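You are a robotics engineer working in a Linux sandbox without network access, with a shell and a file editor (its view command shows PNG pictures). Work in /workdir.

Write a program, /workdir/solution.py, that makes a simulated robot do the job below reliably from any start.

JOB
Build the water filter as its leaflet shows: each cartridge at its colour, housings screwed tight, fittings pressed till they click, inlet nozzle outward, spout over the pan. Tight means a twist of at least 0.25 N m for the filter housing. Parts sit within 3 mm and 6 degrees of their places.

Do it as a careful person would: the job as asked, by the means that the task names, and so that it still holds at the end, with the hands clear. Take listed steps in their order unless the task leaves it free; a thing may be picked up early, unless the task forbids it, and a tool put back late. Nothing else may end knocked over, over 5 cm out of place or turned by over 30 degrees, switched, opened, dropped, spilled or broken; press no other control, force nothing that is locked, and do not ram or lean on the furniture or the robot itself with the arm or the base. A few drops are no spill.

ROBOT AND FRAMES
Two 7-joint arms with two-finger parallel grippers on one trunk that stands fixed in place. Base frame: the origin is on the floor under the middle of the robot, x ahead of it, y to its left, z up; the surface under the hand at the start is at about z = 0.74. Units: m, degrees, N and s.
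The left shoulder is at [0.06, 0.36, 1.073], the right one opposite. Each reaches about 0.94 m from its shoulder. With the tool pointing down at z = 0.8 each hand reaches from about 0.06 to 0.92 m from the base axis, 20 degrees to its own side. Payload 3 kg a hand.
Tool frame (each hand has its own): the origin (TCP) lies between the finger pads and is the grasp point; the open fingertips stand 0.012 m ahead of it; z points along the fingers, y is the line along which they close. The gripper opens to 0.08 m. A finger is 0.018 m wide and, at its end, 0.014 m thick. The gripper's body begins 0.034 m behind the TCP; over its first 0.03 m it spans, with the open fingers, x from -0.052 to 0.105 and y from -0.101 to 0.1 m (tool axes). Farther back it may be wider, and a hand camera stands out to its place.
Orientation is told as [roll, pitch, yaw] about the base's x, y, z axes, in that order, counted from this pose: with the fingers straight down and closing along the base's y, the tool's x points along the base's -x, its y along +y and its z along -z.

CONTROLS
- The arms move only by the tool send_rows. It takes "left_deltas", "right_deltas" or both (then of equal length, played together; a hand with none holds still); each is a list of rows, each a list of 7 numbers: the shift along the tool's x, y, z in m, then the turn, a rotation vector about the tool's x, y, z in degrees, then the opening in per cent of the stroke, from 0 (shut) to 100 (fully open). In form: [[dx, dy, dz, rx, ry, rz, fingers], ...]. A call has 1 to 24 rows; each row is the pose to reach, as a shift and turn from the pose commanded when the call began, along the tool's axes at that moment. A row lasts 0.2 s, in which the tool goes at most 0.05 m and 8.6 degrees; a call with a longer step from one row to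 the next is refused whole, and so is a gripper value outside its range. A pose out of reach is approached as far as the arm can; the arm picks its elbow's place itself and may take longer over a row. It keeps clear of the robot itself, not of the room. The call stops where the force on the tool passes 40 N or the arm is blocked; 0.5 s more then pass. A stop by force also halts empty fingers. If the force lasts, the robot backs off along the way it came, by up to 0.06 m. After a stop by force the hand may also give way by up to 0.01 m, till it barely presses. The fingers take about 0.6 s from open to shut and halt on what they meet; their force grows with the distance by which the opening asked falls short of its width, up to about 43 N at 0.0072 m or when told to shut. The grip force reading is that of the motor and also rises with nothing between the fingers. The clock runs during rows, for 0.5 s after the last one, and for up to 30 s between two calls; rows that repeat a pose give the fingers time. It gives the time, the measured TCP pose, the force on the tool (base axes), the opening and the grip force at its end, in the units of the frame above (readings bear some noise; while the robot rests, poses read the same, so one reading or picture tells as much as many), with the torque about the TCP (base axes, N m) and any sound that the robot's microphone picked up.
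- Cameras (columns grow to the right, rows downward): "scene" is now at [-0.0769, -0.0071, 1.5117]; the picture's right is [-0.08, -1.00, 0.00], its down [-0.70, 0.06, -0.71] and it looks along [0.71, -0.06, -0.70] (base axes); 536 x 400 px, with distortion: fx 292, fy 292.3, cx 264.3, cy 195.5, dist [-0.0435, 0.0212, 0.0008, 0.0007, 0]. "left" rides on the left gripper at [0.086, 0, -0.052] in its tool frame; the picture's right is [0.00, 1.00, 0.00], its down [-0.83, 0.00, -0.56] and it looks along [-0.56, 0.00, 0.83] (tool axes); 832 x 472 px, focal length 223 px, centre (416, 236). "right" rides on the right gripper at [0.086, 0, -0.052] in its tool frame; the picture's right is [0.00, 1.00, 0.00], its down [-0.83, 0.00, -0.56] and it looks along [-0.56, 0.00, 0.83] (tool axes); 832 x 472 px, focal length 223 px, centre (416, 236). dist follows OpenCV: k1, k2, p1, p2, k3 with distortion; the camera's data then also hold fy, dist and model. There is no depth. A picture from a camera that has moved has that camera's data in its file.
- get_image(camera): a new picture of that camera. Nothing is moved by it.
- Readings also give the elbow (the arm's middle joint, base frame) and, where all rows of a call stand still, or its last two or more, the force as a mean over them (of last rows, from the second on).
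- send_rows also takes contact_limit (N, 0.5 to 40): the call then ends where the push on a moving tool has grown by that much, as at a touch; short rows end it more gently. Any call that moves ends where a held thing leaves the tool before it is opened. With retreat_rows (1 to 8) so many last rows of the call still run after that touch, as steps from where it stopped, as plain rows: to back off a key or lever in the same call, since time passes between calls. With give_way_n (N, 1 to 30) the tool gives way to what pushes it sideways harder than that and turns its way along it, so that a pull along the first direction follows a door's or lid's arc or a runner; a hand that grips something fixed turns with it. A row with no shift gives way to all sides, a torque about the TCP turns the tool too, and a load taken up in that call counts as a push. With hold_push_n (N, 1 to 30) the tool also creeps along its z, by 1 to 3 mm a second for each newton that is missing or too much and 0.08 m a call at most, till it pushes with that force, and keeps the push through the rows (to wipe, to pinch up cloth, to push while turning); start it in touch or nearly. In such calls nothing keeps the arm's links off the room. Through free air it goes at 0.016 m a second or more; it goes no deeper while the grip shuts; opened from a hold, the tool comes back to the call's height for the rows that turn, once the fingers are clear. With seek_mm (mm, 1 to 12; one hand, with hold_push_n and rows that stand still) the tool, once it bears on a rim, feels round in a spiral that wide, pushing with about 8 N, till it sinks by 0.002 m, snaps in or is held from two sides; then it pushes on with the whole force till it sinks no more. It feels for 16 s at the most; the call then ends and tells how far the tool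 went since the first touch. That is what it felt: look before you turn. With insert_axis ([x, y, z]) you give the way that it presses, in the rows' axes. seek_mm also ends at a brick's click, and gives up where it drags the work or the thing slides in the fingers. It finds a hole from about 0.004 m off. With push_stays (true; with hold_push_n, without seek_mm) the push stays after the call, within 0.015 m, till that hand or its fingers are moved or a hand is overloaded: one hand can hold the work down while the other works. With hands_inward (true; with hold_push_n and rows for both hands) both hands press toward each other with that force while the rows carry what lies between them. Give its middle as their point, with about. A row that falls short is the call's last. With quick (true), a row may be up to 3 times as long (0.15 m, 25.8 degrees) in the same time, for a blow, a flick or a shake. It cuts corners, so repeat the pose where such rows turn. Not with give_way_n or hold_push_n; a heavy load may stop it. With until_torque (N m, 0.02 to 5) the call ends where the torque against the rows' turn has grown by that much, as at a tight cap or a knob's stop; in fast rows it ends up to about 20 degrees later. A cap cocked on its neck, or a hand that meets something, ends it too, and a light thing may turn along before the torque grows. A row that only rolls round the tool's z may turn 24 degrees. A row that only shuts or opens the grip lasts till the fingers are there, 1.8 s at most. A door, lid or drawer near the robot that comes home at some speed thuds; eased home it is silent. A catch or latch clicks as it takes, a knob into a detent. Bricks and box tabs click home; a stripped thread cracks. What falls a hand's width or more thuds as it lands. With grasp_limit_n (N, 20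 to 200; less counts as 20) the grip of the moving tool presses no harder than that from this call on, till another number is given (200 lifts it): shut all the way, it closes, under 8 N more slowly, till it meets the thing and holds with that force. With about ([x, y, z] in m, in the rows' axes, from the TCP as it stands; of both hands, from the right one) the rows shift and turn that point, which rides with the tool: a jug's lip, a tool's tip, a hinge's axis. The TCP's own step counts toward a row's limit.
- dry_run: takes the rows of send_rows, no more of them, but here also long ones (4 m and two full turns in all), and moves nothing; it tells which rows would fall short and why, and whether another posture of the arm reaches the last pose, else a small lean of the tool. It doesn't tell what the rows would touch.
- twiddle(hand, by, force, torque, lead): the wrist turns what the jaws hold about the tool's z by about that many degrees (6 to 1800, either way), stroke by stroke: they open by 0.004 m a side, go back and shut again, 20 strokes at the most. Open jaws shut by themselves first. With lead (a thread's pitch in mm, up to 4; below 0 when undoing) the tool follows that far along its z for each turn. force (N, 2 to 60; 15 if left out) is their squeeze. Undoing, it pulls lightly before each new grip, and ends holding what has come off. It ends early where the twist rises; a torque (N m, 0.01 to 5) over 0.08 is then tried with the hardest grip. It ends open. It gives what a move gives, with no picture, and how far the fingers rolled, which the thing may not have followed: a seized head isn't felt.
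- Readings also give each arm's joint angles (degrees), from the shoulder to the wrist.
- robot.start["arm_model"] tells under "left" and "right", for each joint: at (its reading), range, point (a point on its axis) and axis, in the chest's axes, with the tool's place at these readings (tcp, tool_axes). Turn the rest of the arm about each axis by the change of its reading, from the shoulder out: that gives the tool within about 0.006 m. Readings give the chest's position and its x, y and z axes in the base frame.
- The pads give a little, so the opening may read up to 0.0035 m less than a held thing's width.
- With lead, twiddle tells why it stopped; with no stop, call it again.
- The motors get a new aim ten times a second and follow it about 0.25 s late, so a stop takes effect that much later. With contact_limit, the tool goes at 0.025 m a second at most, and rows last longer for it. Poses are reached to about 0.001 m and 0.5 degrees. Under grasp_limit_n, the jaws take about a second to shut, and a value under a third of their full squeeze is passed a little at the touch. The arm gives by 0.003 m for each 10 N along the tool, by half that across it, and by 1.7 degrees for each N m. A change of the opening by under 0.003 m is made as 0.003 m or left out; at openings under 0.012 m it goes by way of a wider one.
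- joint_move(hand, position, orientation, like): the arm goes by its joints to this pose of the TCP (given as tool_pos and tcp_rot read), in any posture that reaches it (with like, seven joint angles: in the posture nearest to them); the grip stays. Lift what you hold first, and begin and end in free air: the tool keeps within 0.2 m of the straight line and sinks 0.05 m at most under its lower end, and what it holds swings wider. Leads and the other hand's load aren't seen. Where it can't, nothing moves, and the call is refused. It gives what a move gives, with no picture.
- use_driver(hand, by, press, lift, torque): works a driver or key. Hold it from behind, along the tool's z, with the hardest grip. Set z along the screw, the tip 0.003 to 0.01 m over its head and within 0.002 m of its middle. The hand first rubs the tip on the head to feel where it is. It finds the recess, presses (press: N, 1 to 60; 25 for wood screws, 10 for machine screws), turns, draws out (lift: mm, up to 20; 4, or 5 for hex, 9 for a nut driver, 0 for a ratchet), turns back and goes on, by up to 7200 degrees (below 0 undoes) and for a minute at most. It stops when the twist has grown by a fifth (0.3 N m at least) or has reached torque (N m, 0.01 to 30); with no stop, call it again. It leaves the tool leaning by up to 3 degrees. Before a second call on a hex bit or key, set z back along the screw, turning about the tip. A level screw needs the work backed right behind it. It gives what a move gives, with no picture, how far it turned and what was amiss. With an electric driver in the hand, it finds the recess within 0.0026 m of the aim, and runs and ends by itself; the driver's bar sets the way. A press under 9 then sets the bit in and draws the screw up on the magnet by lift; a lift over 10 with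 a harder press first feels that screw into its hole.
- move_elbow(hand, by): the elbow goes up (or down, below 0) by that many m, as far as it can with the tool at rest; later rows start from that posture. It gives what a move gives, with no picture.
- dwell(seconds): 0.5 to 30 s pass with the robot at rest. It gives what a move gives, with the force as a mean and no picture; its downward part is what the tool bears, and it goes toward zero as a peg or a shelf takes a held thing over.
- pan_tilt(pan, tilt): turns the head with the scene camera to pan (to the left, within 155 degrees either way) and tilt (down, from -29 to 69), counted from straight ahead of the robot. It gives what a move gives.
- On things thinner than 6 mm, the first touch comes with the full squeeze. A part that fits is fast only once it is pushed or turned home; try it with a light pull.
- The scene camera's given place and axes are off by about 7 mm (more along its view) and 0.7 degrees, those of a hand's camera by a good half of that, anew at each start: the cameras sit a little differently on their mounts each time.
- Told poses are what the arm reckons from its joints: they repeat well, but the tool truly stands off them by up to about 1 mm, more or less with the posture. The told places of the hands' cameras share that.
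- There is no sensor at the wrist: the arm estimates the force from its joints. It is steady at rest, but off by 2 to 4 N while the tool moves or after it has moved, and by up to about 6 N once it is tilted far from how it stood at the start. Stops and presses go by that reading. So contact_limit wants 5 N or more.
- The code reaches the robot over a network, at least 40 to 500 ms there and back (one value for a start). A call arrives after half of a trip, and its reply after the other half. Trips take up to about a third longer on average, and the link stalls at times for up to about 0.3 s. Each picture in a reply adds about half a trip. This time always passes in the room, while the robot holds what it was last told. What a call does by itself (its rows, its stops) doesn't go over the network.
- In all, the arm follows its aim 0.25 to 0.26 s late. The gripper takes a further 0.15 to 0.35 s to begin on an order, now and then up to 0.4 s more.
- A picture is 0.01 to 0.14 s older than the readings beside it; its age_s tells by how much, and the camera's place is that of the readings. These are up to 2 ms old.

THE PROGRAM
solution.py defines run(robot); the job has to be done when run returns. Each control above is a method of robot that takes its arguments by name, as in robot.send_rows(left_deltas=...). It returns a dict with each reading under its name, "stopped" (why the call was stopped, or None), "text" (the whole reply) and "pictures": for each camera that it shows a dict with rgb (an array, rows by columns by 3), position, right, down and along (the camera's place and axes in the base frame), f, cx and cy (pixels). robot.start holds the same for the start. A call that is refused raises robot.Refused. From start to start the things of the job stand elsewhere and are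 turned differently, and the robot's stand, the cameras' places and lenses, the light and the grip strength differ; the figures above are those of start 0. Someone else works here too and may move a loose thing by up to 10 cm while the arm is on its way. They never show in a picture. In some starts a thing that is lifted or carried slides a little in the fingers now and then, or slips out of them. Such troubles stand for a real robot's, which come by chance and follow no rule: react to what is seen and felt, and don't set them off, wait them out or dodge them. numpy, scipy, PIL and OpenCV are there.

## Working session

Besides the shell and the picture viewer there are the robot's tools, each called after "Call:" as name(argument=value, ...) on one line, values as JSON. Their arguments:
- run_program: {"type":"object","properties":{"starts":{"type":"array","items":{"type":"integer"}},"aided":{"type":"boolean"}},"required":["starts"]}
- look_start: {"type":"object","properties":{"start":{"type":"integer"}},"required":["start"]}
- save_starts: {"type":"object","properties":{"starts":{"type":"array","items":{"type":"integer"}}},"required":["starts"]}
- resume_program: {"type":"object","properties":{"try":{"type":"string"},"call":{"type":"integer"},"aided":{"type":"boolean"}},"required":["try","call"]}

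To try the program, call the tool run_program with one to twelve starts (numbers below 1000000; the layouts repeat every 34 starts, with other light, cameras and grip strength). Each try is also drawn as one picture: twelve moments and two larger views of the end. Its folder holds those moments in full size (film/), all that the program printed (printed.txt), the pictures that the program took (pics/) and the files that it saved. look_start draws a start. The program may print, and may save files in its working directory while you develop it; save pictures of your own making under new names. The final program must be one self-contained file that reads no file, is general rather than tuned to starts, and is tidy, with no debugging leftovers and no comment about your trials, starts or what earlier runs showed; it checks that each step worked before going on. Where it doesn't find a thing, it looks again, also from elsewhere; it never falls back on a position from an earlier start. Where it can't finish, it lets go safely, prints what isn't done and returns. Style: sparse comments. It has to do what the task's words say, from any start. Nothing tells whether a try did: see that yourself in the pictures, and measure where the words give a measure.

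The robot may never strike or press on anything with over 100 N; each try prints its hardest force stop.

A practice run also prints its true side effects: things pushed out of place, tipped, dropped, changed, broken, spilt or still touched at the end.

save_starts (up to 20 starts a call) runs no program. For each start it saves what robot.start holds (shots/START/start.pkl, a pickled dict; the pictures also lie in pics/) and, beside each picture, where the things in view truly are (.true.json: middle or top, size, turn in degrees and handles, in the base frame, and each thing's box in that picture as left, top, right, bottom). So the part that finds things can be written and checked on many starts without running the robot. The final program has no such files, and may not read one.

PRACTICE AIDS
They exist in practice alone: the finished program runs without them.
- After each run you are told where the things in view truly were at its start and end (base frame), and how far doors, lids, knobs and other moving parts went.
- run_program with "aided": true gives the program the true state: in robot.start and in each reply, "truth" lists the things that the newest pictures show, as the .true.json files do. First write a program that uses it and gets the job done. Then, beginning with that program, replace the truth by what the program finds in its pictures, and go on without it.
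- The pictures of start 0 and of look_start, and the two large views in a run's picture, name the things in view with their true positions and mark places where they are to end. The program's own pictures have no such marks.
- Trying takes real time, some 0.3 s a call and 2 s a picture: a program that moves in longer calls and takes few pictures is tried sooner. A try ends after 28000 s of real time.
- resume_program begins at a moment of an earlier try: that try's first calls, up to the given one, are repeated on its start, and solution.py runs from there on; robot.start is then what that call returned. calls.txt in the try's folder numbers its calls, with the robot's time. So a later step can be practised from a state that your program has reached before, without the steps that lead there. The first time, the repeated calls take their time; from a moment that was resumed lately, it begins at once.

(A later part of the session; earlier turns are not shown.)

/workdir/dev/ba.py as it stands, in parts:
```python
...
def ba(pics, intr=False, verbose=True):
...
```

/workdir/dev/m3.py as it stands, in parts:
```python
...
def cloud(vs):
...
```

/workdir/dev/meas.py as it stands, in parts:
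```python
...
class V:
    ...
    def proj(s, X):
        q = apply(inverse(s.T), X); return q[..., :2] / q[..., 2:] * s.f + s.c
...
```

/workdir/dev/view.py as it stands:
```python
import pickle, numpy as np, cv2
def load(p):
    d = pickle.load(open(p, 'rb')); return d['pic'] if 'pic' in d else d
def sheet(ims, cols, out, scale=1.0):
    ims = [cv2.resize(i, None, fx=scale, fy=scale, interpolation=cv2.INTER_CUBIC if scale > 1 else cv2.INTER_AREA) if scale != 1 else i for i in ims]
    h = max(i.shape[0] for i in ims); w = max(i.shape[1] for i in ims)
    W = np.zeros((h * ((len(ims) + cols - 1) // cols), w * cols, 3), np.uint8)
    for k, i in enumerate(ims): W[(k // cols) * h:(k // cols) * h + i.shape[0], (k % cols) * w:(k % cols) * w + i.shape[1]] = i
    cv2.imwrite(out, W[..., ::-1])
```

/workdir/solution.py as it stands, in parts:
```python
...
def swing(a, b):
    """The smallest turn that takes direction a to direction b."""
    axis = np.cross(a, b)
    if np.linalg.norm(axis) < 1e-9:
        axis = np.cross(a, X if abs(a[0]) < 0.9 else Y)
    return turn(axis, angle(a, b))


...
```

View /tmp/a.png

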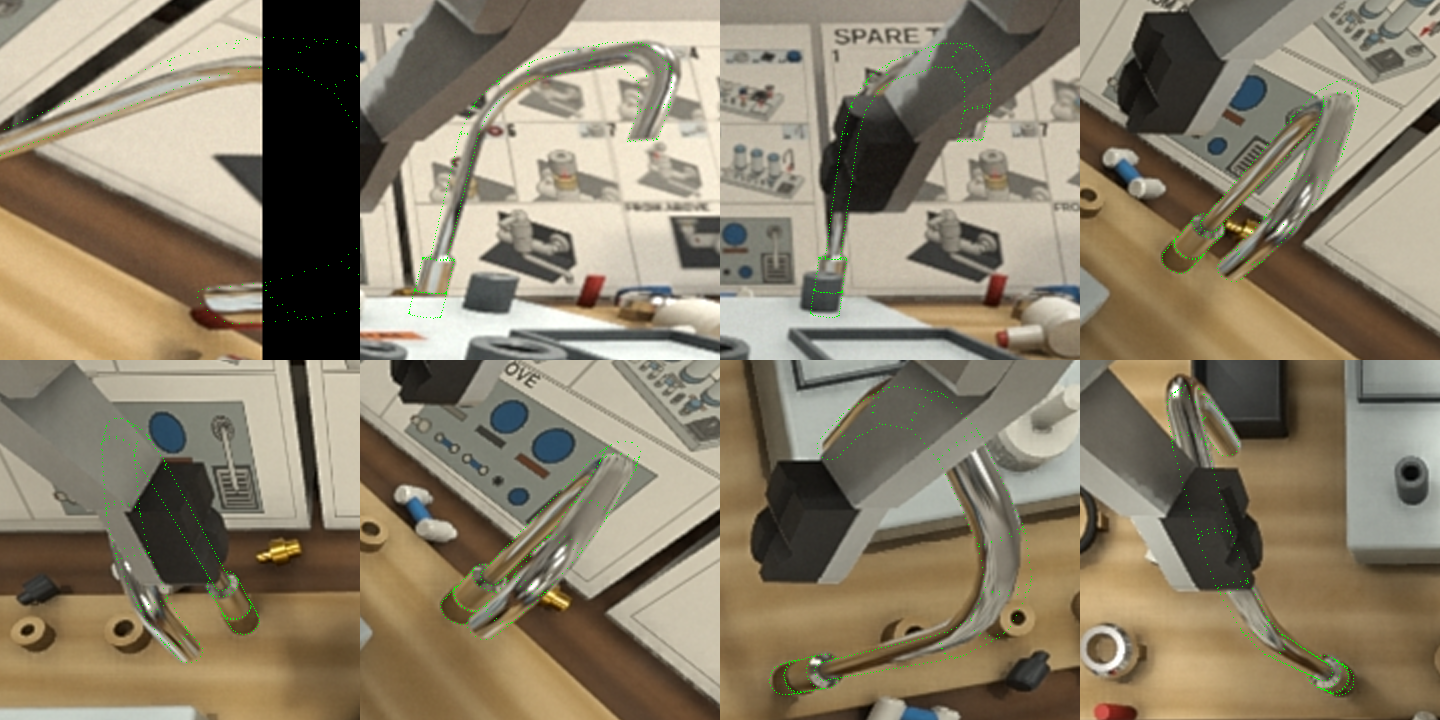

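```bash
mkdir -p /workdir/src && cd /workdir/src && cat > a_geom.py <<'E'
import itertools

import cv2
import numpy as np
from scipy import ndimage
from scipy.optimize import least_squares
from scipy.spatial.transform import Rotation

# Geometry. Poses are 4x4 matrices, single or stacked; shapes are written in mm and held in m.

X, Y, Z = np.eye(3)
SAME = np.eye(4)
RANDOM = np.random.default_rng(0)


def norm(v):
    return np.linalg.norm(v, axis=-1)


def unit(v):
    return v / (norm(v)[..., None] + 1e-12)


def frame(R=np.eye(3), p=(0, 0, 0)):
    T = np.tile(SAME, np.broadcast_shapes(np.shape(R)[:-2], np.shape(p)[:-1]) + (1, 1))
    T[..., :3, :3], T[..., :3, 3] = R, p
    return T


def place(T):
    return T[..., :3, 3]


def shift(*p):
    return frame(p=p[0] if len(p) == 1 else p)


def spin(vector):
    vector = np.asarray(vector, float)
    return frame(Rotation.from_rotvec(vector.reshape(-1, 3)).as_matrix().reshape(*vector.shape, 3))


def turn(axis, degrees):
    return spin(unit(np.asarray(axis, float)) * np.radians(degrees)[..., None])


def inverse(T):
    R = T[..., :3, :3].swapaxes(-1, -2)
    return frame(R, -(R @ T[..., :3, 3:])[..., 0])


def apply(T, points):
    return np.asarray(points) @ T[..., :3, :3].swapaxes(-1, -2) + (place(T) if T.ndim == 2 else place(T)[..., None, :])


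def rotvec(T):
    return Rotation.from_matrix(T[..., :3, :3].reshape(-1, 3, 3)).as_rotvec().reshape(*T.shape[:-2], 3)


def angle(a, b):
    return np.degrees(np.arccos(np.clip((unit(a) * unit(b)).sum(-1), -1, 1)))


def swing(a, b):
    """The smallest turn that takes direction a to direction b."""
    return turn(np.cross(a, b) + 1e-9 * np.cross(a, [0.6, 0.8, 1e-3]), angle(a, b))


def about(point, T):
    return shift(point) @ T @ shift(-np.asarray(point))


def nudge(T, step):
    """T shifted by step[:3] and turned about its own origin by step[3:], along the outer axes."""
    return shift(step[..., :3]) @ about(place(T), spin(step[..., 3:])) @ T


def between(a, b, share):
    step = np.r_[place(b) - place(a), rotvec(b @ inverse(a))]
    return nudge(a, np.asarray(share)[..., None] * step)


def spread(half, step):
    n = max(1, int(2 * half / step))
    return (np.arange(n) + 0.5) / n * 2 - 1


def circle(radius, step, least=6):
    a = np.linspace(0, 2 * np.pi, max(least, int(2 * np.pi * radius / step)), endpoint=False)
    return np.c_[np.cos(a), np.sin(a), a * 0]


class Solid:
    """A box, or a cylinder along its own z that may be hollow."""

    def __init__(self, pose, half, colour, is_round=False, bore=0.0):
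        self.pose, self.half, self.colour, self.is_round, self.bore = pose, np.array(half), colour, is_round, bore

    def moved(self, T):
        return Solid(T @ self.pose, self.half, self.colour, self.is_round, self.bore)

    def local(self, points):
        return (points - place(self.pose)) @ self.pose[:3, :3]

    def corners(self):
        return apply(self.pose, self.half * list(itertools.product((-1, 1), repeat=3)))

    def distance(self, points):
        x, y, z = np.moveaxis(self.local(points), -1, 0)
        if self.is_round:
            radius = np.sqrt(x * x + y * y)
            x, y = np.maximum(radius - self.half[0], (self.bore or -1) - radius), -1
        else:
            x, y = abs(x) - self.half[0], abs(y) - self.half[1]
        z = abs(z) - self.half[2]
        outside = np.sqrt(np.maximum(x, 0) ** 2 + np.maximum(y, 0) ** 2 + np.maximum(z, 0) ** 2)
        return outside + np.minimum(np.maximum(np.maximum(x, y), z), 0)

    def cast(self, eye, rays, shrink=0.0):
        """The multiple of each ray at which it first meets the solid, or infinity."""
        o = np.moveaxis(self.local(eye), -1, 0)
        d = np.moveaxis(rays @ self.pose[:3, :3], -1, 0) + 1e-12
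        half, enter, leave = self.half - shrink, -np.inf, np.inf
        for k in (2,) if self.is_round else (0, 1, 2):
            middle, span = -o[k] / d[k], half[k] / abs(d[k])
            enter, leave = np.maximum(enter, middle - span), np.minimum(leave, middle + span)
        if self.is_round:
            square = d[0] ** 2 + d[1] ** 2
            middle = -(o[0] * d[0] + o[1] * d[1]) / square
            miss = o[0] ** 2 + o[1] ** 2 - middle ** 2 * square
            span = np.sqrt(np.maximum(half[0] ** 2 - miss, 0) / square)
            enter, leave = np.maximum(enter, middle - span), np.minimum(leave, middle + span)
            if self.bore:
                span = np.sqrt(np.maximum((self.bore + shrink) ** 2 - miss, 0) / square)
                enter = np.where(abs(enter - middle) < span, middle + span, enter)
        return np.where((enter < leave) & (enter > 0), enter, np.inf)

    def outline(self, eye, step):
        """Points and directions along the edges and the silhouette, hidden ones too."""
        points, along = [], []
        if self.is_round:
            for radius, end in itertools.product(filter(None, (self.half[0], self.bore)), (-1, 1)):
                ring = circle(radius, step, 12)
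                points.append(ring * radius + Z * end * self.half[2])
                along.append(np.cross(Z, ring))
            o, t = self.local(eye), spread(self.half[2], step)
            for side in (-1, 1):
                a = np.arctan2(o[1], o[0]) + side * np.arccos(min(1, self.half[0] / (np.hypot(o[0], o[1]) + 1e-9)))
                points.append(np.c_[t * 0 + np.cos(a), t * 0 + np.sin(a), t] * self.half)
                along.append(np.tile(Z, (len(t), 1)))
        else:
            for k, u, v in itertools.product(range(3), (-1, 1), (-1, 1)):
                t = spread(self.half[k], step)
                points.append(np.roll(np.c_[t, t * 0 + u, t * 0 + v], k, 1) * self.half)
                along.append(np.tile(np.eye(3)[k], (len(t), 1)))
        return apply(self.pose, np.vstack(points)), np.vstack(along) @ self.pose[:3, :3].T

    def patches(self, step):
        """Middles of small pieces of the surface, and their outward areas."""
        points, areas, (a, _, h) = [], [], self.half
        if self.is_round:
            heights = spread(h, step) * h
            for (radius, side), z in itertools.product(((a, 1), (self.bore, -1))[:1 + bool(self.bore)], heights):
                ring = circle(radius, step)
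                points.append(ring * radius + Z * z)
                areas.append(ring * side * 4 * np.pi * radius * h / len(ring) / len(heights))
            radii = (a + self.bore) / 2 + spread((a - self.bore) / 2, step) * (a - self.bore) / 2
            for radius, end in itertools.product(radii, (-1, 1)):
                ring = circle(radius, step, 3)
                points.append(ring * radius + Z * end * h)
                areas.append(ring * 0 + Z * end * 2 * np.pi * radius * (a - self.bore) / len(ring) / len(radii))
        else:
            for k, end in itertools.product(range(3), (-1, 1)):
                _, b, c = np.roll(self.half, -k)
                face = np.roll(list(itertools.product([end], spread(b, step), spread(c, step))), k, 1)
                points.append(face * self.half)
                areas.append(face * 0 + np.eye(3)[k] * end * 4 * b * c / len(face))
        return apply(self.pose, np.vstack(points)), np.vstack(areas) @ self.pose[:3, :3].T


def rod(a, b, diameter, colour='', bore=0.0):
    a, b = np.array(a) / 1e3, np.array(b) / 1e3
    half = diameter / 2e3, diameter / 2e3, norm(b - a) / 2
    return Solid(shift((a + b) / 2) @ swing(Z, unit(b - a)), half, colour, True, bore / 2e3)


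def post(z0, z1, diameter, colour='', bore=0.0, at=(0, 0)):
    return rod((*at, z0), (*at, z1), diameter, colour, bore)


def block(xs, ys, zs, colour=''):
    bounds = np.array([xs, ys, zs]) / 1e3
    return Solid(shift(bounds.mean(1)), abs(bounds[:, 1] - bounds[:, 0]) / 2, colour)


def moved(T, solids):
    return [solid.moved(T) for solid in solids]


def distance(solids, points):
    return np.min([solid.distance(points) for solid in solids], 0)


def cast(solids, eye, rays, shrink=0.0):
    return np.min([solid.cast(eye, rays, shrink) for solid in solids], 0)


class Cloud:
    """Points all over some solids, in small groups, for testing many poses against obstacles at once."""

    def __init__(self, solids, step):
        points = np.vstack([p for s in solids for p in (s.patches(step)[0], s.outline(X, step)[0])])
        self.points = points[distance(solids, points) > -1e-4]
        groups = [self.points]
        while len(groups[0]) > 24:
            groups = [half for g in groups for half in np.array_split(g[g[:, np.ptp(g, axis=0).argmax()].argsort()], 2)]
        self.groups = np.array([np.resize(g, groups[0].shape) for g in groups])
        self.middles = self.groups.mean(1)
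        self.radii = norm(self.groups - self.middles[:, None]).max(1)

    def clearance(self, poses, obstacles, cap=0.02):
        """The least distance to the obstacles at each pose; it is exact between -2 mm and cap."""
        poses = poses.reshape(-1, 4, 4)
        least, size = np.full(len(poses), cap), norm(self.points).max()
        for solid in obstacles:
            near = np.flatnonzero((solid.distance(place(poses)) < size + least) & (least > -0.002))
            if len(near):
                n, g = np.nonzero(solid.distance(apply(poses[near], self.middles)) < self.radii + least[near, None])
                np.minimum.at(least, near[n], solid.distance(apply(poses[near[n]], self.groups[g])).min(1))
        return least
E
cat > b_models.py <<'E'


# The things. Places are in the frame of the filter's base: origin under its middle, z from the floor.

TABLE, BOARD_TOP = 0.740, 0.749
BOSSES = [(40, 125), (40, 40), (40, -45)]

BASE = [post(780, 793, 18.5, 'grey', 12, (-50, 150)),
        *[post(780, 791.3, 16.5, 'grey', 8.6, (-50, y)) for y in (110, 74, 44, 8, -24)],
        post(780, 791.4, 21.6, 'grey', 12.5, (-50, -66)),
        post(780, 797, 18.4, 'grey', 8.8, (45, -135)),
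        *[post(780, 791.7, 42.4, 'white', at=at) for at in BOSSES],
        *[post(791.7, 808, 12.7, 'white', at=at) for at in BOSSES],
        *[block((x, x + 3), (-167, -103), (780, 784.4), 'grey') for x in (-74, -9)],
        *[block((-74, -6), (y, y + 3), (780, 784.4), 'grey') for y in (-167, -106)],
        *[block((-5.75, 5.75), (y - 27.5, y + 27.5), (779, 780.3), colour)
          for (_, y), colour in zip(BOSSES, ('white', 'black', 'orange'))]]
SLAB = [block((-80, 80), (-175, 175), (749, 780), 'pale')]
BOARD = [block((-90, 180), (-421, 421), (700, 749), 'wood'),
         *[post(749, 760.5, 21, 'wood', 8, (143, y)) for y in (128, 92, 48, 12, -45)],
         post(749, 761.2, 25, 'wood', 12, (143, -110)),
         post(749, 767, 20, 'wood', 8, (155, -185)),
         post(749, 758, 30, 'wood', 20, (135, -330)),
         *[post(749, 758, 48, 'wood', at=at) for at in ((-45, 340), (-45, 250), (50, -365))]]
ROOM = [block((-500, 500), (-660, 640), (600, 740), 'wood'),
        block((0, 30), (-900, 900), (0, 310), 'leaflet').moved(shift(0.239, 0, TABLE) @ turn(Y, 30)),
        block((-600, 600), (635, 800), (0, 2000), 'wall'),
        block((-103, 196), (-660, -437), (740, 845), 'bin')]


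def fingers(gap):
    g = gap * 500
    return [block((-x, x), (s * (g + y0), s * (g + y1)), zs, 'hand') for s in (-1, 1) for x, y0, y1, zs in
            ((9, 0, 14, (-6, 12)), (10, 3, 19, (-14, -6)), (10.5, 3, 23, (-22, -14)), (10.5, 0, 26.5, (-40, -22)))]


PALM = [block((-22, 22), (-101, 101), (-44, -34), 'hand'), block((-31, 31), (-103, 103), (-112, -44), 'hand'),
        block((-52, 0), (-19, 19), (-82, -46), 'hand'),
        block((-16, 16), (-20, 20), (-26, 0), 'hand').moved(shift(0.086, 0, -0.052) @ turn(Y, -34.3)),
        rod((28, 0, -95), (90, 0, -70), 24, 'hand'), post(-170, -110, 92, 'hand'),
        rod((0, 0, -138), (40, -95, -138), 50, 'hand')]
E
cat > d_arm.py <<'E'


# The arms.

DOWN = frame(np.diag([-1.0, 1.0, -1.0]))
PALM_CLOUD = Cloud(PALM, 0.012)
FINGER_CLOUD = Cloud(fingers(0)[4:], 0.004)


class Trouble(Exception):
    """A step didn't go as it should."""


def hand_clearance(poses, gap, obstacles, cap=0.02):
    """Room round the hand at each pose; its body counts as 4 mm thicker than it is."""
    room = PALM_CLOUD.clearance(poses, obstacles, cap + 0.004) - 0.004
    for side in (SAME, turn(Z, 180)):
        room = np.minimum(room, FINGER_CLOUD.clearance(poses @ side @ shift(0, gap / 2, 0), obstacles, cap))
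    return room


class Arm:
    def __init__(self, robot, side):
        self.robot, self.side, self.sign = robot, side, 1 if side == 'left' else -1
        model = robot.start['arm_model'][side]
        chest = frame(np.array(robot.start['chest axes']).T, robot.start['chest position'])
        self.zero, self.limits = np.radians(model['at']), np.radians(model['range']).T
        self.pivots, self.axes = apply(chest, model['point']), unit(np.array(model['axis']) @ chest[:3, :3].T)
        self.tool = chest @ frame(np.array(model['tool_axes']).T, model['tcp'])
        self.read(robot.start)
        self.aim, self.opening = self.pose, self.gap
        self.mount = np.zeros(6)
        self.load = None

    def read(self, reply):
        get = lambda name: np.array(reply[f'{self.side}_{name}'])
        self.pose = frame(Rotation.from_euler('xyz', get('tcp_rot'), degrees=True).as_matrix(), get('tool_pos')) @ DOWN
        self.gap, self.force, self.q = float(get('finger_gap')), get('contact_force'), np.radians(get('joint angles'))
        self.stopped, self.text = reply['stopped'], reply['text']

    def chain(self, q):
        """Tool poses, and each joint's pivot and axis, for rows of joint angles."""
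        T, pivots, axes = SAME, [], []
        for pivot, axis, change in zip(self.pivots, self.axes, (q - self.zero).T):
            K = np.cross(np.eye(3), axis)
            R = np.eye(3) + np.sin(change)[:, None, None] * K + (1 - np.cos(change))[:, None, None] * (K @ K)
            T = T @ frame(R, pivot - R @ pivot)
            pivots.append(T[:, :3, :3] @ pivot + place(T))
            axes.append(T[:, :3, :3] @ axis)
        return T @ self.tool, np.stack(pivots, 1), np.stack(axes, 1)

    def strain(self, q):
        """How awkward postures are, and the slope of that."""
        easy, weight = np.radians([0, 20, 0, 100, 0, 60, -45]), np.array([0.15, 0.1, 0.4, 0.1, 0.1, 0.1, 0.02])
        over = q - np.clip(q, self.limits[0] + 0.45, self.limits[1] - 0.45)
        return (weight * (q - easy) ** 2 + 6 * over ** 2).sum(-1), 2 * weight * (q - easy) + 12 * over

    def converge(self, goals, q, ease=0.0):
        """Joint angles for the goals, going on from q; NaN where there are none."""
        q = np.array(np.broadcast_to(q, (len(goals), 7)))
        for k in range(45 if ease else 15):
            tool, pivots, axes = self.chain(q)
            error = np.c_[place(goals) - place(tool), 0.3 * rotvec(goals @ inverse(tool))]
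            J = np.concatenate([np.cross(axes, place(tool)[:, None] - pivots), 0.3 * axes], 2)
            pull = -ease * (k < 35) * self.strain(q)[1]
            rest = error - (pull[:, None] @ J)[:, 0]
            step = pull + (J @ np.linalg.solve(J.swapaxes(1, 2) @ J + 2e-4 * np.eye(6), rest[..., None]))[..., 0]
            step /= np.maximum(1, abs(step).max(1, keepdims=True) / 0.35)
            q = np.clip(q + step, self.limits[0] + 0.1, self.limits[1] - 0.1)
        return np.where(norm(error)[:, None] < 0.001, q, np.nan)

    def link_clearance(self, q, obstacles):
        _, pivots, axes = self.chain(q)
        elbow, wrist, across, up = pivots[:, 3], pivots[:, 5], axes[:, 5], pivots[:, 6]
        up = up + axes[:, 6] * ((wrist - up) * axes[:, 6]).sum(1, keepdims=True)
        balls = [(elbow, 0.11), (up, 0.062), ((up + wrist) / 2, 0.06), (wrist + 0.07 * across, 0.06),
                 (wrist - 0.07 * across, 0.06), *[(wrist + (elbow - wrist) * t, 0.085) for t in (0.2, 0.45, 0.7)],
                 (wrist, 0.065)]
        return (distance(obstacles, np.stack([b for b, _ in balls], 1)) - [r for _, r in balls]).min(1)

    def postures(self, goals, obstacles):
        """The easiest posture for each goal and its cost, which is infinite where there is none."""
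        seeds = np.radians([[0, 20, 0, 100, j5, 60, j7] for j5, j7 in ((0, -45), (60, -160), (-60, 70), (60, 70), (-60, -160))])
        q = self.converge(np.repeat(goals, len(seeds), 0), np.tile(seeds, (len(goals), 1)), 0.25)
        cost, found = np.full(len(q), np.inf), np.isfinite(q[:, 0])
        if found.any():
            cost[found] = np.where(self.link_clearance(q[found], obstacles) > 0.005, self.strain(q[found])[0], np.inf)
        best = cost.reshape(len(goals), -1).argmin(1) + np.arange(len(goals)) * len(seeds)
        return q[best], cost[best]

    def clearance(self, poses, obstacles, cap=0.02):
        room = hand_clearance(poses, max(self.gap, self.opening), obstacles, cap)
        if self.load:
            room = np.minimum(room, self.load.kind.cloud.clearance(poses @ self.load.pose, obstacles, cap))
        return room

    def call(self, control, **arguments):
        try:
            self.read(getattr(self.robot, control)(**arguments))
        except self.robot.Refused as refusal:
            raise Trouble(f'{control} was refused: {refusal}')

    def send(self, poses, **options):
        """Play the poses as rows; True if nothing stopped them."""
        for k in range(0, len(poses), 24):
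            steps = inverse(self.aim) @ poses[k:k + 24]
            rows = np.c_[place(steps), np.degrees(rotvec(steps)), np.full(len(steps), min(100, self.opening / 0.0008))]
            self.call('send_rows', **{self.side + '_deltas': rows.tolist()}, **options)
            done = not self.stopped and 'out of reach' not in self.text
            self.aim = poses[k:k + 24][-1] if done and 'hold_push_n' not in options else self.pose
            if not done:
                return False
        return True

    def slide(self, goal, step=0.025, **options):
        n = int(max(norm(place(goal) - place(self.aim)) / step, norm(rotvec(goal @ inverse(self.aim))) / 0.1)) + 1
        return self.send(between(self.aim, goal, np.arange(1, n + 1) / n), **options)

    def grip(self, opening, **options):
        self.opening = opening
        self.send(self.aim[None], **options)

    def rest(self, seconds=0.5):
        self.call('dwell', seconds=seconds)

    def route(self, goal, q, obstacles):
        """Postures that lead to the goal through free air, no higher than need be; None if there are none."""
        ends = np.array([self.pose, goal])
        need = min(0.015, self.clearance(ends, obstacles).min() - 0.004)
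        for height in (0, 0.84, 0.87, 0.9, 0.94, 0.98, 1.03, 1.08, 1.15):
            for back in (0, 0.1, 0.2) if height > 0.95 else (0,):
                raised = ends.copy()
                raised[:, 2, 3] = np.maximum(raised[:, 2, 3], height)
                raised[:, 0, 3] -= np.clip(raised[:, 0, 3] - 0.45, 0, back)
                stops = np.array([self.q, *self.converge(raised, np.array([self.q, q])), q])
                if not np.isfinite(stops).all():
                    continue
                path = np.vstack([np.linspace(a, b, int(abs(b - a).max() / 0.04) + 2) for a, b in zip(stops, stops[1:])])
                poses = self.chain(path)[0]
                slack = np.minimum(norm(place(poses)[:, None] - place(ends)).min(1) * 0.3 + need, 0.015)
                if (self.clearance(poses, obstacles) >= slack).all() and self.link_clearance(path, obstacles).min() > -0.01:
                    return stops

    def travel(self, goal, q, obstacles):
        stops = self.route(goal, q, obstacles)
        if stops is None:
            raise Trouble('there is no free way')
        path = [p for a, b in zip(stops, stops[1:]) if abs(b - a).max() > 0.02
                for p in np.linspace(a, b, int(abs(b - a).max() / 1.2) + 2)[1:]] or [q]
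        for pose, like in zip([*self.chain(np.array(path))[0][:-1], goal], path):
            orientation = Rotation.from_matrix((pose @ DOWN)[:3, :3]).as_euler('xyz', degrees=True)
            self.call('joint_move', hand=self.side, position=place(pose).tolist(), orientation=orientation.tolist(),
                      like=np.degrees(like).tolist())
            self.aim = self.pose if self.stopped else pose
            if self.stopped:
                raise Trouble(f'the arm was stopped on its way: {self.stopped}')

    def solids(self):
        """The arm, roughly, as an obstacle for the other one."""
        pivots = self.chain(self.q[None])[1][0] * 1e3
        joints = [pivots[0], pivots[3], pivots[5], pivots[6]]
        return moved(self.pose, PALM + fingers(self.gap)) + [rod(a, b, 150, 'hand') for a, b in zip(joints, joints[1:])]
E
cat > /workdir/dev/devlog.py <<'E'


import pickle, time as _time
LOG = open('log.txt', 'w')
def log(*a):
    LOG.write(' '.join(str(x) for x in a) + '\n'); LOG.flush()
_call = Arm.call
def _logged(self, control, **k):
    try:
        _call(self, control, **k)
    except Trouble as e:
        log('  REFUSED', e); raise
    keep = [l for l in self.text.split('\n') if l.strip() and not (l.startswith(('left_', 'right_', 'chest', 'head', 'time_s')) or 'joints allow' in l)]
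    t = [l.split()[1] for l in self.text.split('\n') if l.startswith('time_s')]
    o = {a: (np.round(b, 3).tolist() if not isinstance(b, (str, bool)) else b) for a, b in k.items() if not a.endswith('deltas') and a not in ('hand', 'position', 'orientation', 'like', 'seconds')}
    e = ''
    if control == 'joint_move': e = f" dq={np.abs(np.degrees(self.q) - k['like']).max():.0f} dp={1e3 * norm(place(self.pose) - k['position']):.1f}"
    log(f"  {t[0] if t else ''} {self.side[0]} {control[:5]} {o or ''} p={np.round(place(self.pose) * 1e3, 1).tolist()} F={self.force.round(1).tolist()} gap={self.gap * 1e3:.1f} q={np.degrees(self.q).round().astype(int).tolist()}{e} {keep or ''}")
Arm.call = _logged
E
cat > /workdir/dev/e2.py <<'E'

CAM = frame(np.array([[0, 1, 0], [-0.8265, 0, -0.563], [-0.563, 0, 0.8265]]).T, (0.086, 0, -0.052))
def eyes(target, dist, az, tilt):
    d = turn(Z, az)[:3, :3] @ np.array([np.sin(np.radians(tilt)), 0, -np.cos(np.radians(tilt))])
    out = []
    for k in (1, 1.15, 1.35):
      for up in (0, 15, 30):
        for roll in range(0, 360, 30):
            out.append(shift(target - d * dist * k) @ swing(Z, d) @ turn(Z, roll) @ turn(X, -up) @ inverse(CAM))
    return np.array(out), np.repeat([0, 0.6, 1.2], len(out) // 3)

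def run(robot):
    arms = {s: Arm(robot, s) for s in ('left', 'right')}
    truth = robot.start['truth']
    col = [t for t in truth if t['name'] == 'spout collar'][0]['centre']
    S = shift(col[0] - 0.135, col[1] + 0.33, 0)
    world = moved(S, ROOM + BOARD + SLAB + BASE + [block((60, 165), (-215, -175), (749, 910))])
    for t in truth:
        world.append(Solid(shift(t['centre']), [max(t['size'][:2]) / 2] * 2 + [max(t['centre'][2] - 0.745, 0.01)] if 'housing' not in t['name'] or t['centre'][2] < 0.8 else [0.03, 0.03, 0.061], '', True))
    pickle.dump({'truth': truth, 'S': S}, open('start.pkl', 'wb'))
    def park(A):
        T = shift(0.3, 0.36 * A.sign, 1.15) @ DOWN
        A.travel(T, A.postures(T[None], world)[0][0], world)
    n = [0]
    def shoot(A, name, target, dist, az, tilt):
        other = arms['right' if A.side == 'left' else 'left']; obs = world + other.solids()
        T, c = eyes(np.array(target), dist, az, tilt)
        ok = (hand_clearance(T, 0.08, obs) > 0.012) & (T[:, 2, 2] < -0.1)
        if not ok.any(): return log('no view', name, az, tilt)
        T, c = T[ok], c[ok]; q, cost = A.postures(T, obs); cost = cost + c + np.nan_to_num(0.3 * abs(q - A.q).max(1))
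        k = cost.argmin()
        if not np.isfinite(cost[k]): return log('no ik', name, az, tilt)
        t0 = _time.time()
        try: A.travel(T[k], q[k], obs)
        except Trouble as e: return log('trouble', e)
        A.rest(); r = robot.get_image(camera=A.side); n[0] += 1
        pickle.dump({'pic': r['pictures'][A.side], 'truth': r.get('truth'), 'pose': A.pose, 'gap': A.gap, 'target': target}, open(f'{A.side[0].upper()}_{name}_{n[0]:03d}.pkl', 'wb'))
        log('shot', name, az, tilt, round(cost[k], 2), round(_time.time() - t0, 1))
        for t in r.get('truth') or []:
            if not any(t['name'] == u['name'] and norm(np.array(t['centre']) - u['centre']) < 0.01 for u in truth): truth.append(t); log('new', t)
    for A in arms.values(): park(A)
    for A in arms.values():
        for az, tilt in ((0, 0), (0, 40), (70, 45), (-70, 45), (0, 60), (180, 25)):
            shoot(A, 'base', apply(S, [0, 0.02 * A.sign, 0.78]), 0.2, az, tilt)
        if A.side == 'right':
            shoot(A, 'row', apply(S, [0.18, -0.05, 0.75]), 0.16, 0, 0); shoot(A, 'row', apply(S, [0.15, -0.3, 0.75]), 0.2, 0, 0)
            for az, tilt in ((105, 75), (90, 55), (-75, 70), (10, 70), (0, 0)): shoot(A, 'spout', apply(S, [0.11, -0.197, 0.85]), 0.16, az, tilt)
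        seen = set()
        for t in list(truth):
            mine = (t['centre'][1] - S[1, 3] > 0.1) == (A.side == 'left')
            key = t['name'] + (str(t['centre'][2] > 0.8) if 'housing' in t['name'] else '')
            if mine and key not in seen and 'link' not in key:
                seen.add(key)
                for az, tilt in ((0, 0), (0, 55), (75, 50), (-75, 50)):
                    shoot(A, t['name'].split()[0 if 'cart' in key else -1], t['centre'], 0.115 + max(t['size']) * 0.3, az, tilt)
        park(A)
    pickle.dump({'truth': truth, 'S': S}, open('start.pkl', 'wb'))
E
cat > /workdir/dev/b.sh <<'E'
#!/bin/bash
# b.sh extra files...  -> solution.py
cd /workdir; cat src/[a-z]_*.py "$@" > solution.py; python -c "import ast;ast.parse(open('solution.py').read())"
E
chmod +x /workdir/dev/b.sh; cd /workdir; dev/b.sh dev/devlog.py dev/e2.py; python - <<'E'
import json
print(json.load(open('/workdir/shots/3/pics/'+sorted(__import__('os').listdir('/workdir/shots/3/pics'))[-1]))[0] if 0 else '')
import pickle,time,os
os.chdir('/tmp')
exec(open('/workdir/solution.py').read())
class R: start=pickle.load(open('/workdir/shots/3/start.pkl','rb'))
A=Arm(R,'left'); print(A.chain(A.q[None])[0].round(3), A.pose.round(3), PALM_CLOUD.groups.shape, FINGER_CLOUD.groups.shape)
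world=moved(shift(0.6275,0,0),ROOM+BOARD+SLAB+BASE)
T,c=eyes(np.array([0.8,0.1,0.76]),0.13,0,30); t=time.time(); cl=hand_clearance(T,0.08,world); print(time.time()-t,(cl>0.012).sum(),len(T))
t=time.time(); q,cost=A.postures(T[cl>0.012],world); print(time.time()-t,np.isfinite(cost).sum(),np.degrees(q[cost.argmin()]).round())
t=time.time(); print(np.degrees(A.route(T[cl>0.012][cost.argmin()],q[cost.argmin()],world)).round(),time.time()-t)
print(pickle.load(open('/workdir/runs/004_start3/start.pkl','rb'))['truth'][0])
E
```

```text
[[[-1.000e+00  1.000e-03 -0.000e+00  5.310e-01]
  [ 1.000e-03  1.000e+00 -0.000e+00  1.260e-01]
  [ 0.000e+00 -0.000e+00 -1.000e+00  1.099e+00]
  [ 0.000e+00  0.000e+00  0.000e+00  1.000e+00]]] [[-1.     0.     0.     0.531]
 [ 0.     1.     0.     0.126]
 [ 0.     0.    -1.     1.098]
 [ 0.     0.     0.     1.   ]] (64, 18, 3) (32, 18, 3)
0.010780811309814453 52 108
0.07355761528015137 49 [14. 47.  3. 83.  6. 35. 39.]
[[ 21.  -5.   5. 120.   0.  65.  26.]
 [ 21.  -5.   5. 120.   0.  65.  26.]
 [ 14.  47.   3.  83.   6.  35.  39.]
 [ 14.  47.   3.  83.   6.  35.  39.]] 0.014748811721801758
{'name': 'sealing ring', 'centre': [0.583, 0.335, 0.76], 'size': [0.054, 0.054, 0.004], 'yaw': -90.0, 'tilt': 0, 'foot_top_z': [0.758, 0.762]}
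```

Call:
run_program(starts=[3,4,8], aided=true)

```text
start 3: the program ran to its end; ended at 455 s after 319 calls; force stops 0; side effects: none; picture: runs/007_start3/film.png
truly, at the start (base frame, m): sealing ring middle [0.583, 0.335, 0.76], turned -90.0 degrees; sediment cartridge middle [0.678, 0.279, 0.796], turned 88.0 degrees; sealing ring middle [0.583, 0.245, 0.76], turned -90.0 degrees; carbon cartridge middle [0.668, 0.224, 0.796], turned -90.0 degrees; sealing ring middle [0.678, -0.37, 0.76], turned -90.0 degrees; mineral cartridge middle [0.668, 0.36, 0.796], turned -90.0 degrees; inlet sieve middle [0.735, -0.272, 0.762], turned -149.0 degrees; drip pan middle [0.437, -0.148, 0.749], turned 105.0 degrees; drip grid middle [0.531, -0.348, 0.757], turned 180.0 degrees; spout collar middle [0.763, -0.335, 0.762], turned -90.0 degrees; filter housing middle [0.734, 0.38, 0.775], turned 90.0 degrees; filter housing middle [0.759, 0.255, 0.776], turned 0.0 degrees; filter housing middle [0.765, 0.184, 0.809], turned -90.0 degrees; link tube middle [0.833, 0.034, 0.747], turned -103.0 degrees; link tube middle [0.747, 0.003, 0.756], turned 103.0 degrees; inlet elbow middle [0.819, -0.393, 0.754], turned -7.0 degrees
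truly, at the end (base frame, m): sealing ring middle [0.583, 0.335, 0.76], turned -90.0 degrees; sediment cartridge middle [0.678, 0.279, 0.796], turned 88.0 degrees; sealing ring middle [0.583, 0.245, 0.76], turned -90.0 degrees; carbon cartridge middle [0.668, 0.224, 0.796], turned -90.0 degrees; sealing ring middle [0.678, -0.37, 0.76], turned -90.0 degrees; mineral cartridge middle [0.668, 0.36, 0.796], turned -90.0 degrees; inlet sieve middle [0.735, -0.272, 0.762], turned -149.0 degrees; drip pan middle [0.437, -0.148, 0.749], turned 105.0 degrees; drip grid middle [0.531, -0.348, 0.757], turned 180.0 degrees; spout collar middle [0.763, -0.335, 0.762], turned -90.0 degrees; filter housing middle [0.734, 0.38, 0.775], turned 90.0 degrees; filter housing middle [0.759, 0.255, 0.776], turned 0.0 degrees; filter housing middle [0.765, 0.184, 0.809], turned -90.0 degrees; link tube middle [0.833, 0.034, 0.747], turned -103.0 degrees; link tube middle [0.747, 0.003, 0.756], turned 103.0 degrees; inlet elbow middle [0.819, -0.393, 0.754], turned -7.0 degrees

start 4: the program ran to its end; ended at 479 s after 290 calls; force stops 0; side effects: none; picture: runs/007_start4/film.png
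truly, at the start (base frame, m): sealing ring middle [0.583, 0.385, 0.76], turned -90.0 degrees; sediment cartridge middle [0.661, 0.332, 0.796], turned 87.0 degrees; sealing ring middle [0.583, 0.295, 0.76], turned -90.0 degrees; carbon cartridge middle [0.668, 0.274, 0.796], turned -90.0 degrees; sealing ring middle [0.678, -0.32, 0.76], turned -90.0 degrees; mineral cartridge middle [0.668, 0.41, 0.796], turned -90.0 degrees; inlet sieve middle [0.725, -0.354, 0.762], turned 33.0 degrees; drip pan middle [0.614, -0.233, 0.758], turned 25.0 degrees; drip grid middle [0.423, -0.133, 0.752], turned -95.0 degrees; spout collar middle [0.763, -0.285, 0.762], turned -90.0 degrees; filter housing middle [0.777, 0.444, 0.775], turned 90.0 degrees; filter housing middle [0.756, 0.351, 0.776], turned -1.0 degrees; filter housing middle [0.841, 0.215, 0.768], turned -10.0 degrees; link tube middle [0.761, -0.1, 0.756], turned 171.0 degrees; link tube middle [0.751, 0.062, 0.756], turned -117.0 degrees; inlet elbow middle [0.789, -0.226, 0.76], turned -161.0 degrees
truly, at the end (base frame, m): sealing ring middle [0.583, 0.385, 0.76], turned -90.0 degrees; sediment cartridge middle [0.661, 0.332, 0.796], turned 87.0 degrees; sealing ring middle [0.583, 0.295, 0.76], turned -90.0 degrees; carbon cartridge middle [0.668, 0.274, 0.796], turned -90.0 degrees; sealing ring middle [0.678, -0.32, 0.76], turned -90.0 degrees; mineral cartridge middle [0.668, 0.41, 0.796], turned -90.0 degrees; drip pan middle [0.614, -0.233, 0.758], turned 25.0 degrees; drip grid middle [0.423, -0.133, 0.752], turned -95.0 degrees; spout collar middle [0.763, -0.285, 0.762], turned -90.0 degrees; filter housing middle [0.777, 0.444, 0.775], turned 90.0 degrees; filter housing middle [0.756, 0.351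, 0.776], turned -1.0 degrees; filter housing middle [0.841, 0.215, 0.768], turned -10.0 degrees; link tube middle [0.761, -0.1, 0.756], turned 171.0 degrees; link tube middle [0.751, 0.062, 0.756], turned -117.0 degrees; inlet elbow middle [0.789, -0.226, 0.76], turned -161.0 degrees; flush stopper middle [0.826, -0.044, 0.748], turned 126.0 degrees

start 8: the program ran to its end; ended at 477 s after 319 calls; force stops 0; side effects: none; picture: runs/007_start8/film.png
truly, at the start (base frame, m): sealing ring middle [0.583, 0.285, 0.76], turned -90.0 degrees; sediment cartridge middle [0.652, 0.242, 0.796], turned -165.0 degrees; sealing ring middle [0.583, 0.195, 0.76], turned -90.0 degrees; carbon cartridge middle [0.668, 0.174, 0.796], turned -90.0 degrees; sealing ring middle [0.678, -0.42, 0.76], turned -90.0 degrees; mineral cartridge middle [0.659, 0.329, 0.796], turned 134.0 degrees; inlet sieve middle [0.628, -0.454, 0.762], turned -22.0 degrees; drip pan middle [0.519, -0.331, 0.755], turned -127.0 degrees; drip grid middle [0.537, -0.416, 0.757], turned -6.0 degrees; spout collar middle [0.763, -0.385, 0.762], turned -90.0 degrees; filter housing middle [0.788, 0.31, 0.775], turned 0.0 degrees; filter housing middle [0.765, 0.222, 0.809], turned -90.0 degrees; filter housing middle [0.765, 0.134, 0.809], turned -90.0 degrees; link tube middle [0.838, -0.241, 0.747], turned 79.0 degrees; link tube middle [0.741, 0.042, 0.756], turned 54.0 degrees; inlet elbow middle [0.652, -0.333, 0.76], turned -1.0 degrees
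truly, at the end (base frame, m): sealing ring middle [0.583, 0.285, 0.76], turned -90.0 degrees; sediment cartridge middle [0.652, 0.242, 0.796], turned -165.0 degrees; sealing ring middle [0.583, 0.195, 0.76], turned -90.0 degrees; carbon cartridge middle [0.668, 0.174, 0.796], turned -90.0 degrees; sealing ring middle [0.678, -0.42, 0.76], turned -90.0 degrees; mineral cartridge middle [0.659, 0.329, 0.796], turned 134.0 degrees; inlet sieve middle [0.628, -0.454, 0.762], turned -22.0 degrees; drip pan middle [0.519, -0.331, 0.755], turned -127.0 degrees; drip grid middle [0.537, -0.416, 0.757], turned -6.0 degrees; spout collar middle [0.763, -0.385, 0.762], turned -90.0 degrees; filter housing middle [0.79, 0.308, 0.775], turned 0.0 degrees; filter housing middle [0.765, 0.222, 0.809], turned -90.0 degrees; filter housing middle [0.765, 0.134, 0.809], turned -90.0 degrees; link tube middle [0.838, -0.241, 0.747], turned 79.0 degrees; link tube middle [0.741, 0.042, 0.756], turned 54.0 degrees; inlet elbow middle [0.652, -0.333, 0.76], turned -1.0 degrees
```

```bash
cd /workdir/runs/007_start3; sed -n 1,22p log.txt | cut -c1-220; grep -v '^  ' ../007_start*/log.txt | grep -v shot | cut -c1-200; grep -h joint ../007_start*/log.txt | sed 's/.*dq=//' | awk '{print $1,$2}' | sort -n | uniq -c | tail -12; grep -h joint ../007_start*/log.txt | sed 's/.*dp=[0-9.]*//' | sort | uniq -c | sort -rn | head -5 | cut -c1-250; ls *.pkl | sed 's/_[0-9]*.pkl//' | uniq -c | tr '\n' ' '
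```

```text
  2.5 l joint  p=[299.4, 360.0, 1150.2] F=[-0.7, 2.4, -2.4] gap=80.0 q=[-2, -61, 1, 154, 1, 86, -1] dq=0 dp=0.6 
  4.6 r joint  p=[300.1, -359.9, 1150.0] F=[1.0, -0.1, 0.9] gap=80.0 q=[-2, -61, 1, 155, 1, 86, -1] dq=0 dp=0.1 
  7.0 l joint  p=[500.2, 217.1, 1123.7] F=[-0.9, 1.1, 0.7] gap=80.0 q=[15, -17, 5, 129, -5, 68, -44] dq=0 dp=0.9 
  9.2 l joint  p=[571.6, -44.9, 921.9] F=[1.5, -0.4, -1.4] gap=80.0 q=[29, 28, 11, 103, -13, 50, -86] dq=2 dp=1.0 
  10.4 l dwell  p=[571.6, -44.0, 921.7] F=[1.8, 3.1, -2.0] gap=80.0 q=[29, 28, 11, 103, -13, 50, -86] 
shot base 0 0 0.54 2.1
  13.3 l joint  p=[567.5, -31.7, 892.1] F=[1.8, 0.7, -2.0] gap=80.0 q=[35, 31, 8, 101, -29, 56, -32] dq=0 dp=0.4 
  15.4 l joint  p=[574.0, -20.5, 877.0] F=[0.7, -0.1, -0.3] gap=80.0 q=[41, 35, 4, 99, -43, 62, 22] dq=1 dp=0.8 
  16.7 l dwell  p=[574.1, -21.5, 876.3] F=[0.0, 1.0, -1.5] gap=80.0 q=[41, 35, 4, 99, -43, 62, 22] 
shot base 0 40 0.73 2.2
  19.0 l joint  p=[602.4, -21.9, 877.5] F=[0.0, -0.1, -2.0] gap=80.0 q=[40, 40, 1, 88, -25, 68, 58] dq=0 dp=0.6 
  20.7 l joint  p=[625.2, -36.0, 884.6] F=[0.6, 1.0, -2.2] gap=80.0 q=[39, 46, -2, 75, -7, 74, 94] dq=1 dp=0.5 
  22.0 l dwell  p=[625.1, -36.1, 884.5] F=[0.5, 1.1, -2.2] gap=80.0 q=[39, 46, -2, 75, -7, 74, 94] 
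shot base 70 45 0.62 1.9
  24.5 l joint  p=[626.7, -7.0, 879.8] F=[1.0, 0.9, -0.3] gap=80.0 q=[31, 40, 1, 86, 1, 64, 48] dq=0 dp=0.6 
  26.5 l joint  p=[627.7, 25.5, 880.8] F=[0.9, 0.9, 0.0] gap=80.0 q=[23, 35, 6, 97, 9, 54, 3] dq=1 dp=0.6 
  28.6 l joint  p=[624.8, 65.6, 885.2] F=[1.0, -1.2, -1.8] gap=80.0 q=[16, 29, 10, 108, 17, 44, -43] dq=1 dp=0.7 
  29.8 l dwell  p=[625.1, 65.9, 885.0] F=[0.9, -1.1, -1.7] gap=80.0 q=[16, 29, 10, 108, 17, 44, -43] 
shot base -70 45 0.77 2.9
  32.3 l joint  p=[558.5, 31.0, 845.0] F=[-1.1, 0.6, -1.6] gap=80.0 q=[30, 31, 8, 108, -24, 52, 5] dq=0 dp=0.5 
  34.4 l joint  p=[544.1, -20.7, 852.6] F=[1.6, 1.7, -0.7] gap=80.0 q=[44, 34, 6, 109, -65, 60, 51] dq=0 dp=0.6 
  35.6 l dwell  p=[544.2, -20.7, 852.6] F=[1.4, 1.6, -0.6] gap=80.0 q=[44, 34, 6, 109, -65, 60, 51] 
../007_start3/log.txt:trouble there is no free way
../007_start3/log.txt:no view ring 75 50
../007_start3/log.txt:no view sieve -75 50
../007_start3/log.txt:no view collar 0 55
../007_start3/log.txt:no view collar 75 50
../007_start3/log.txt:no view collar -75 50
../007_start3/log.txt:no view elbow 75 50
../007_start3/log.txt:trouble there is no free way
../007_start4/log.txt:trouble there is no free way
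../007_start4/log.txt:new {'name': 'flush stopper', 'centre': [0.826, -0.044, 0.748], 'size': [0.016, 0.016, 0.025], 'yaw': 126.0, 'tilt': 90, 'foot_top_z': [0.74, 0.756]}
../007_start4/log.txt:trouble there is no free way
../007_start4/log.txt:no view ring 75 50
../007_start4/log.txt:no view sieve 75 50
../007_start4/log.txt:no view collar 0 55
../007_start4/log.txt:no view collar 75 50
../007_start4/log.txt:no view collar -75 50
../007_start4/log.txt:no view elbow -75 50
../007_start4/log.txt:no view stopper 75 50
../007_start8/log.txt:new {'name': 'flush stopper', 'centre': [0.804, -0.026, 0.757], 'size': [0.016, 0.016, 0.025], 'yaw': -125.0, 'tilt': 90, 'foot_top_z': [0.746, 0.768]}
../007_start8/log.txt:trouble there is no free way
../007_start8/log.txt:no view ring 75 50
../007_start8/log.txt:trouble there is no free way
../007_start8/log.txt:trouble there is no free way
../007_start8/log.txt:trouble there is no free way
../007_start8/log.txt:no view sieve 75 50
../007_start8/log.txt:trouble there is no free way
../007_start8/log.txt:new {'name': 'tap knob', 'centre': [0.729, -0.311, 0.757], 'size': [0.03, 0.03, 0.017], 'yaw': 129.0, 'tilt': 0, 'foot_top_z': [0.749, 0.766]}
../007_start8/log.txt:new {'name': 'tap valve', 'centre': [0.851, -0.134, 0.749], 'size': [0.018, 0.018, 0.032], 'yaw': -180.0, 'tilt': 90, 'foot_top_z': [0.737, 0.761]}
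../007_start8/log.txt:no view collar 0 55
../007_start8/log.txt:no view collar 75 50
../007_start8/log.txt:no view collar -75 50
../007_start8/log.txt:no view stopper -75 50
      2 3 dp=0.8
      1 3 dp=0.9
      1 3 dp=1.0
      1 3 dp=1.6
      1 4 dp=0.2
      2 4 dp=0.4
      4 4 dp=0.5
      2 4 dp=0.7
      1 4 dp=0.8
      1 5 dp=0.4
      1 6 dp=0.3
      1 7 dp=0.4
    574  
      6 L_base       4 L_carbon       8 L_housing       4 L_mineral       4 L_ring       4 L_sediment       6 R_base       1 R_collar       2 R_elbow       4 R_grid       4 R_pan       2 R_ring       2 R_row       3 R_sieve       5 R_spout       1 start.pkl 
```

```bash
cd /workdir/dev && cat > data7.py <<'E'
from meas import *
import os
def session(s):
    d=f'/workdir/runs/007_start{s}'; st=pickle.load(open(d+'/start.pkl','rb')); out={}
    for c in 'LR':
        fs=sorted(glob.glob(f'{d}/{c}_*.pkl'),key=lambda f:f[-7:]); D=[pickle.load(open(f,'rb')) for f in fs]; fn=f'/workdir/dev/cache/s7he{s}{c}.pkl'
        if not os.path.exists(fn): pickle.dump(ba.ba([x['pic'] for x in D[:22]]),open(fn,'wb'))
        x=pickle.load(open(fn,'rb'))
        for f,e in zip(fs,D):
            v=V(e['pic'],x); v.target=np.array(e['target']); v.side=c; v.tool=e['pose']; out.setdefault(f.split('_')[-2],[]).append(v)
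    return st,out
def crop(v,P,half,size=300):
    a=unit(P-v.eye); r=np.cross(a,Z+0.05*X); r=unit(r); d=np.cross(a,r); t=np.linspace(-half,half,size)
    return cv2.remap(v.rgb,v.proj(P+t[None,:,None]*r+t[:,None,None]*d).astype(np.float32),None,cv2.INTER_CUBIC)
E
cat > /tmp/s.py <<'E'
import sys; sys.path.insert(0,'/workdir/dev')
from data7 import *
SS={s:session(s) for s in (3,4,8)}
ims=[]
for n,h in (('sieve',.022),('stopper',.022),('valve',.024),('knob',.024),('collar',.026),('elbow',.032),('ring',.036),('pan',.05),('grid',.045)):
    vs=[v for s in SS for v in SS[s][1].get(n,[])]; print(n,len(vs))
    ims+=[crop(v,v.target,h,240) for v in vs[:{'sieve':4,'collar':3,'ring':4,'pan':4,'grid':8}.get(n,6)]]
sheet(ims,8,'/tmp/a.png')
E
python /tmp/s.py
```

```text
2420 6591 rms 0.289 t mm [-4.81 -0.15  0.54] r deg [-0.239 -0.027  0.181] [0. 0. 0. 0.] sd [0.05 0.05 0.09] []
2047 5751 rms 0.325 t mm [-4.81  1.75  7.4 ] r deg [-0.377  0.241  0.2  ] [0. 0. 0. 0.] sd [0.05 0.06 0.06] []
3785 7512 rms 0.299 t mm [-1.71 -1.44 -2.27] r deg [ 0.075 -0.227  0.592] [0. 0. 0. 0.] sd [0.04 0.05 0.07] []
1258 4033 rms 0.349 t mm [-2.12 -0.19  5.76] r deg [-0.036  0.37  -0.148] [0. 0. 0. 0.] sd [0.07 0.1  0.07] []
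1460 5144 rms 0.363 t mm [-1.11 -5.37  4.14] r deg [ 0.207  0.101 -0.087] [0. 0. 0. 0.] sd [0.06 0.06 0.1 ] []
1471 5685 rms 0.347 t mm [ 4.52 -1.78  2.04] r deg [-0.245 -0.227 -0.063] [0. 0. 0. 0.] sd [0.07 0.07 0.07] []
sieve 6
stopper 6
valve 0
knob 0
collar 3
elbow 9
ring 17
pan 12
grid 12
```

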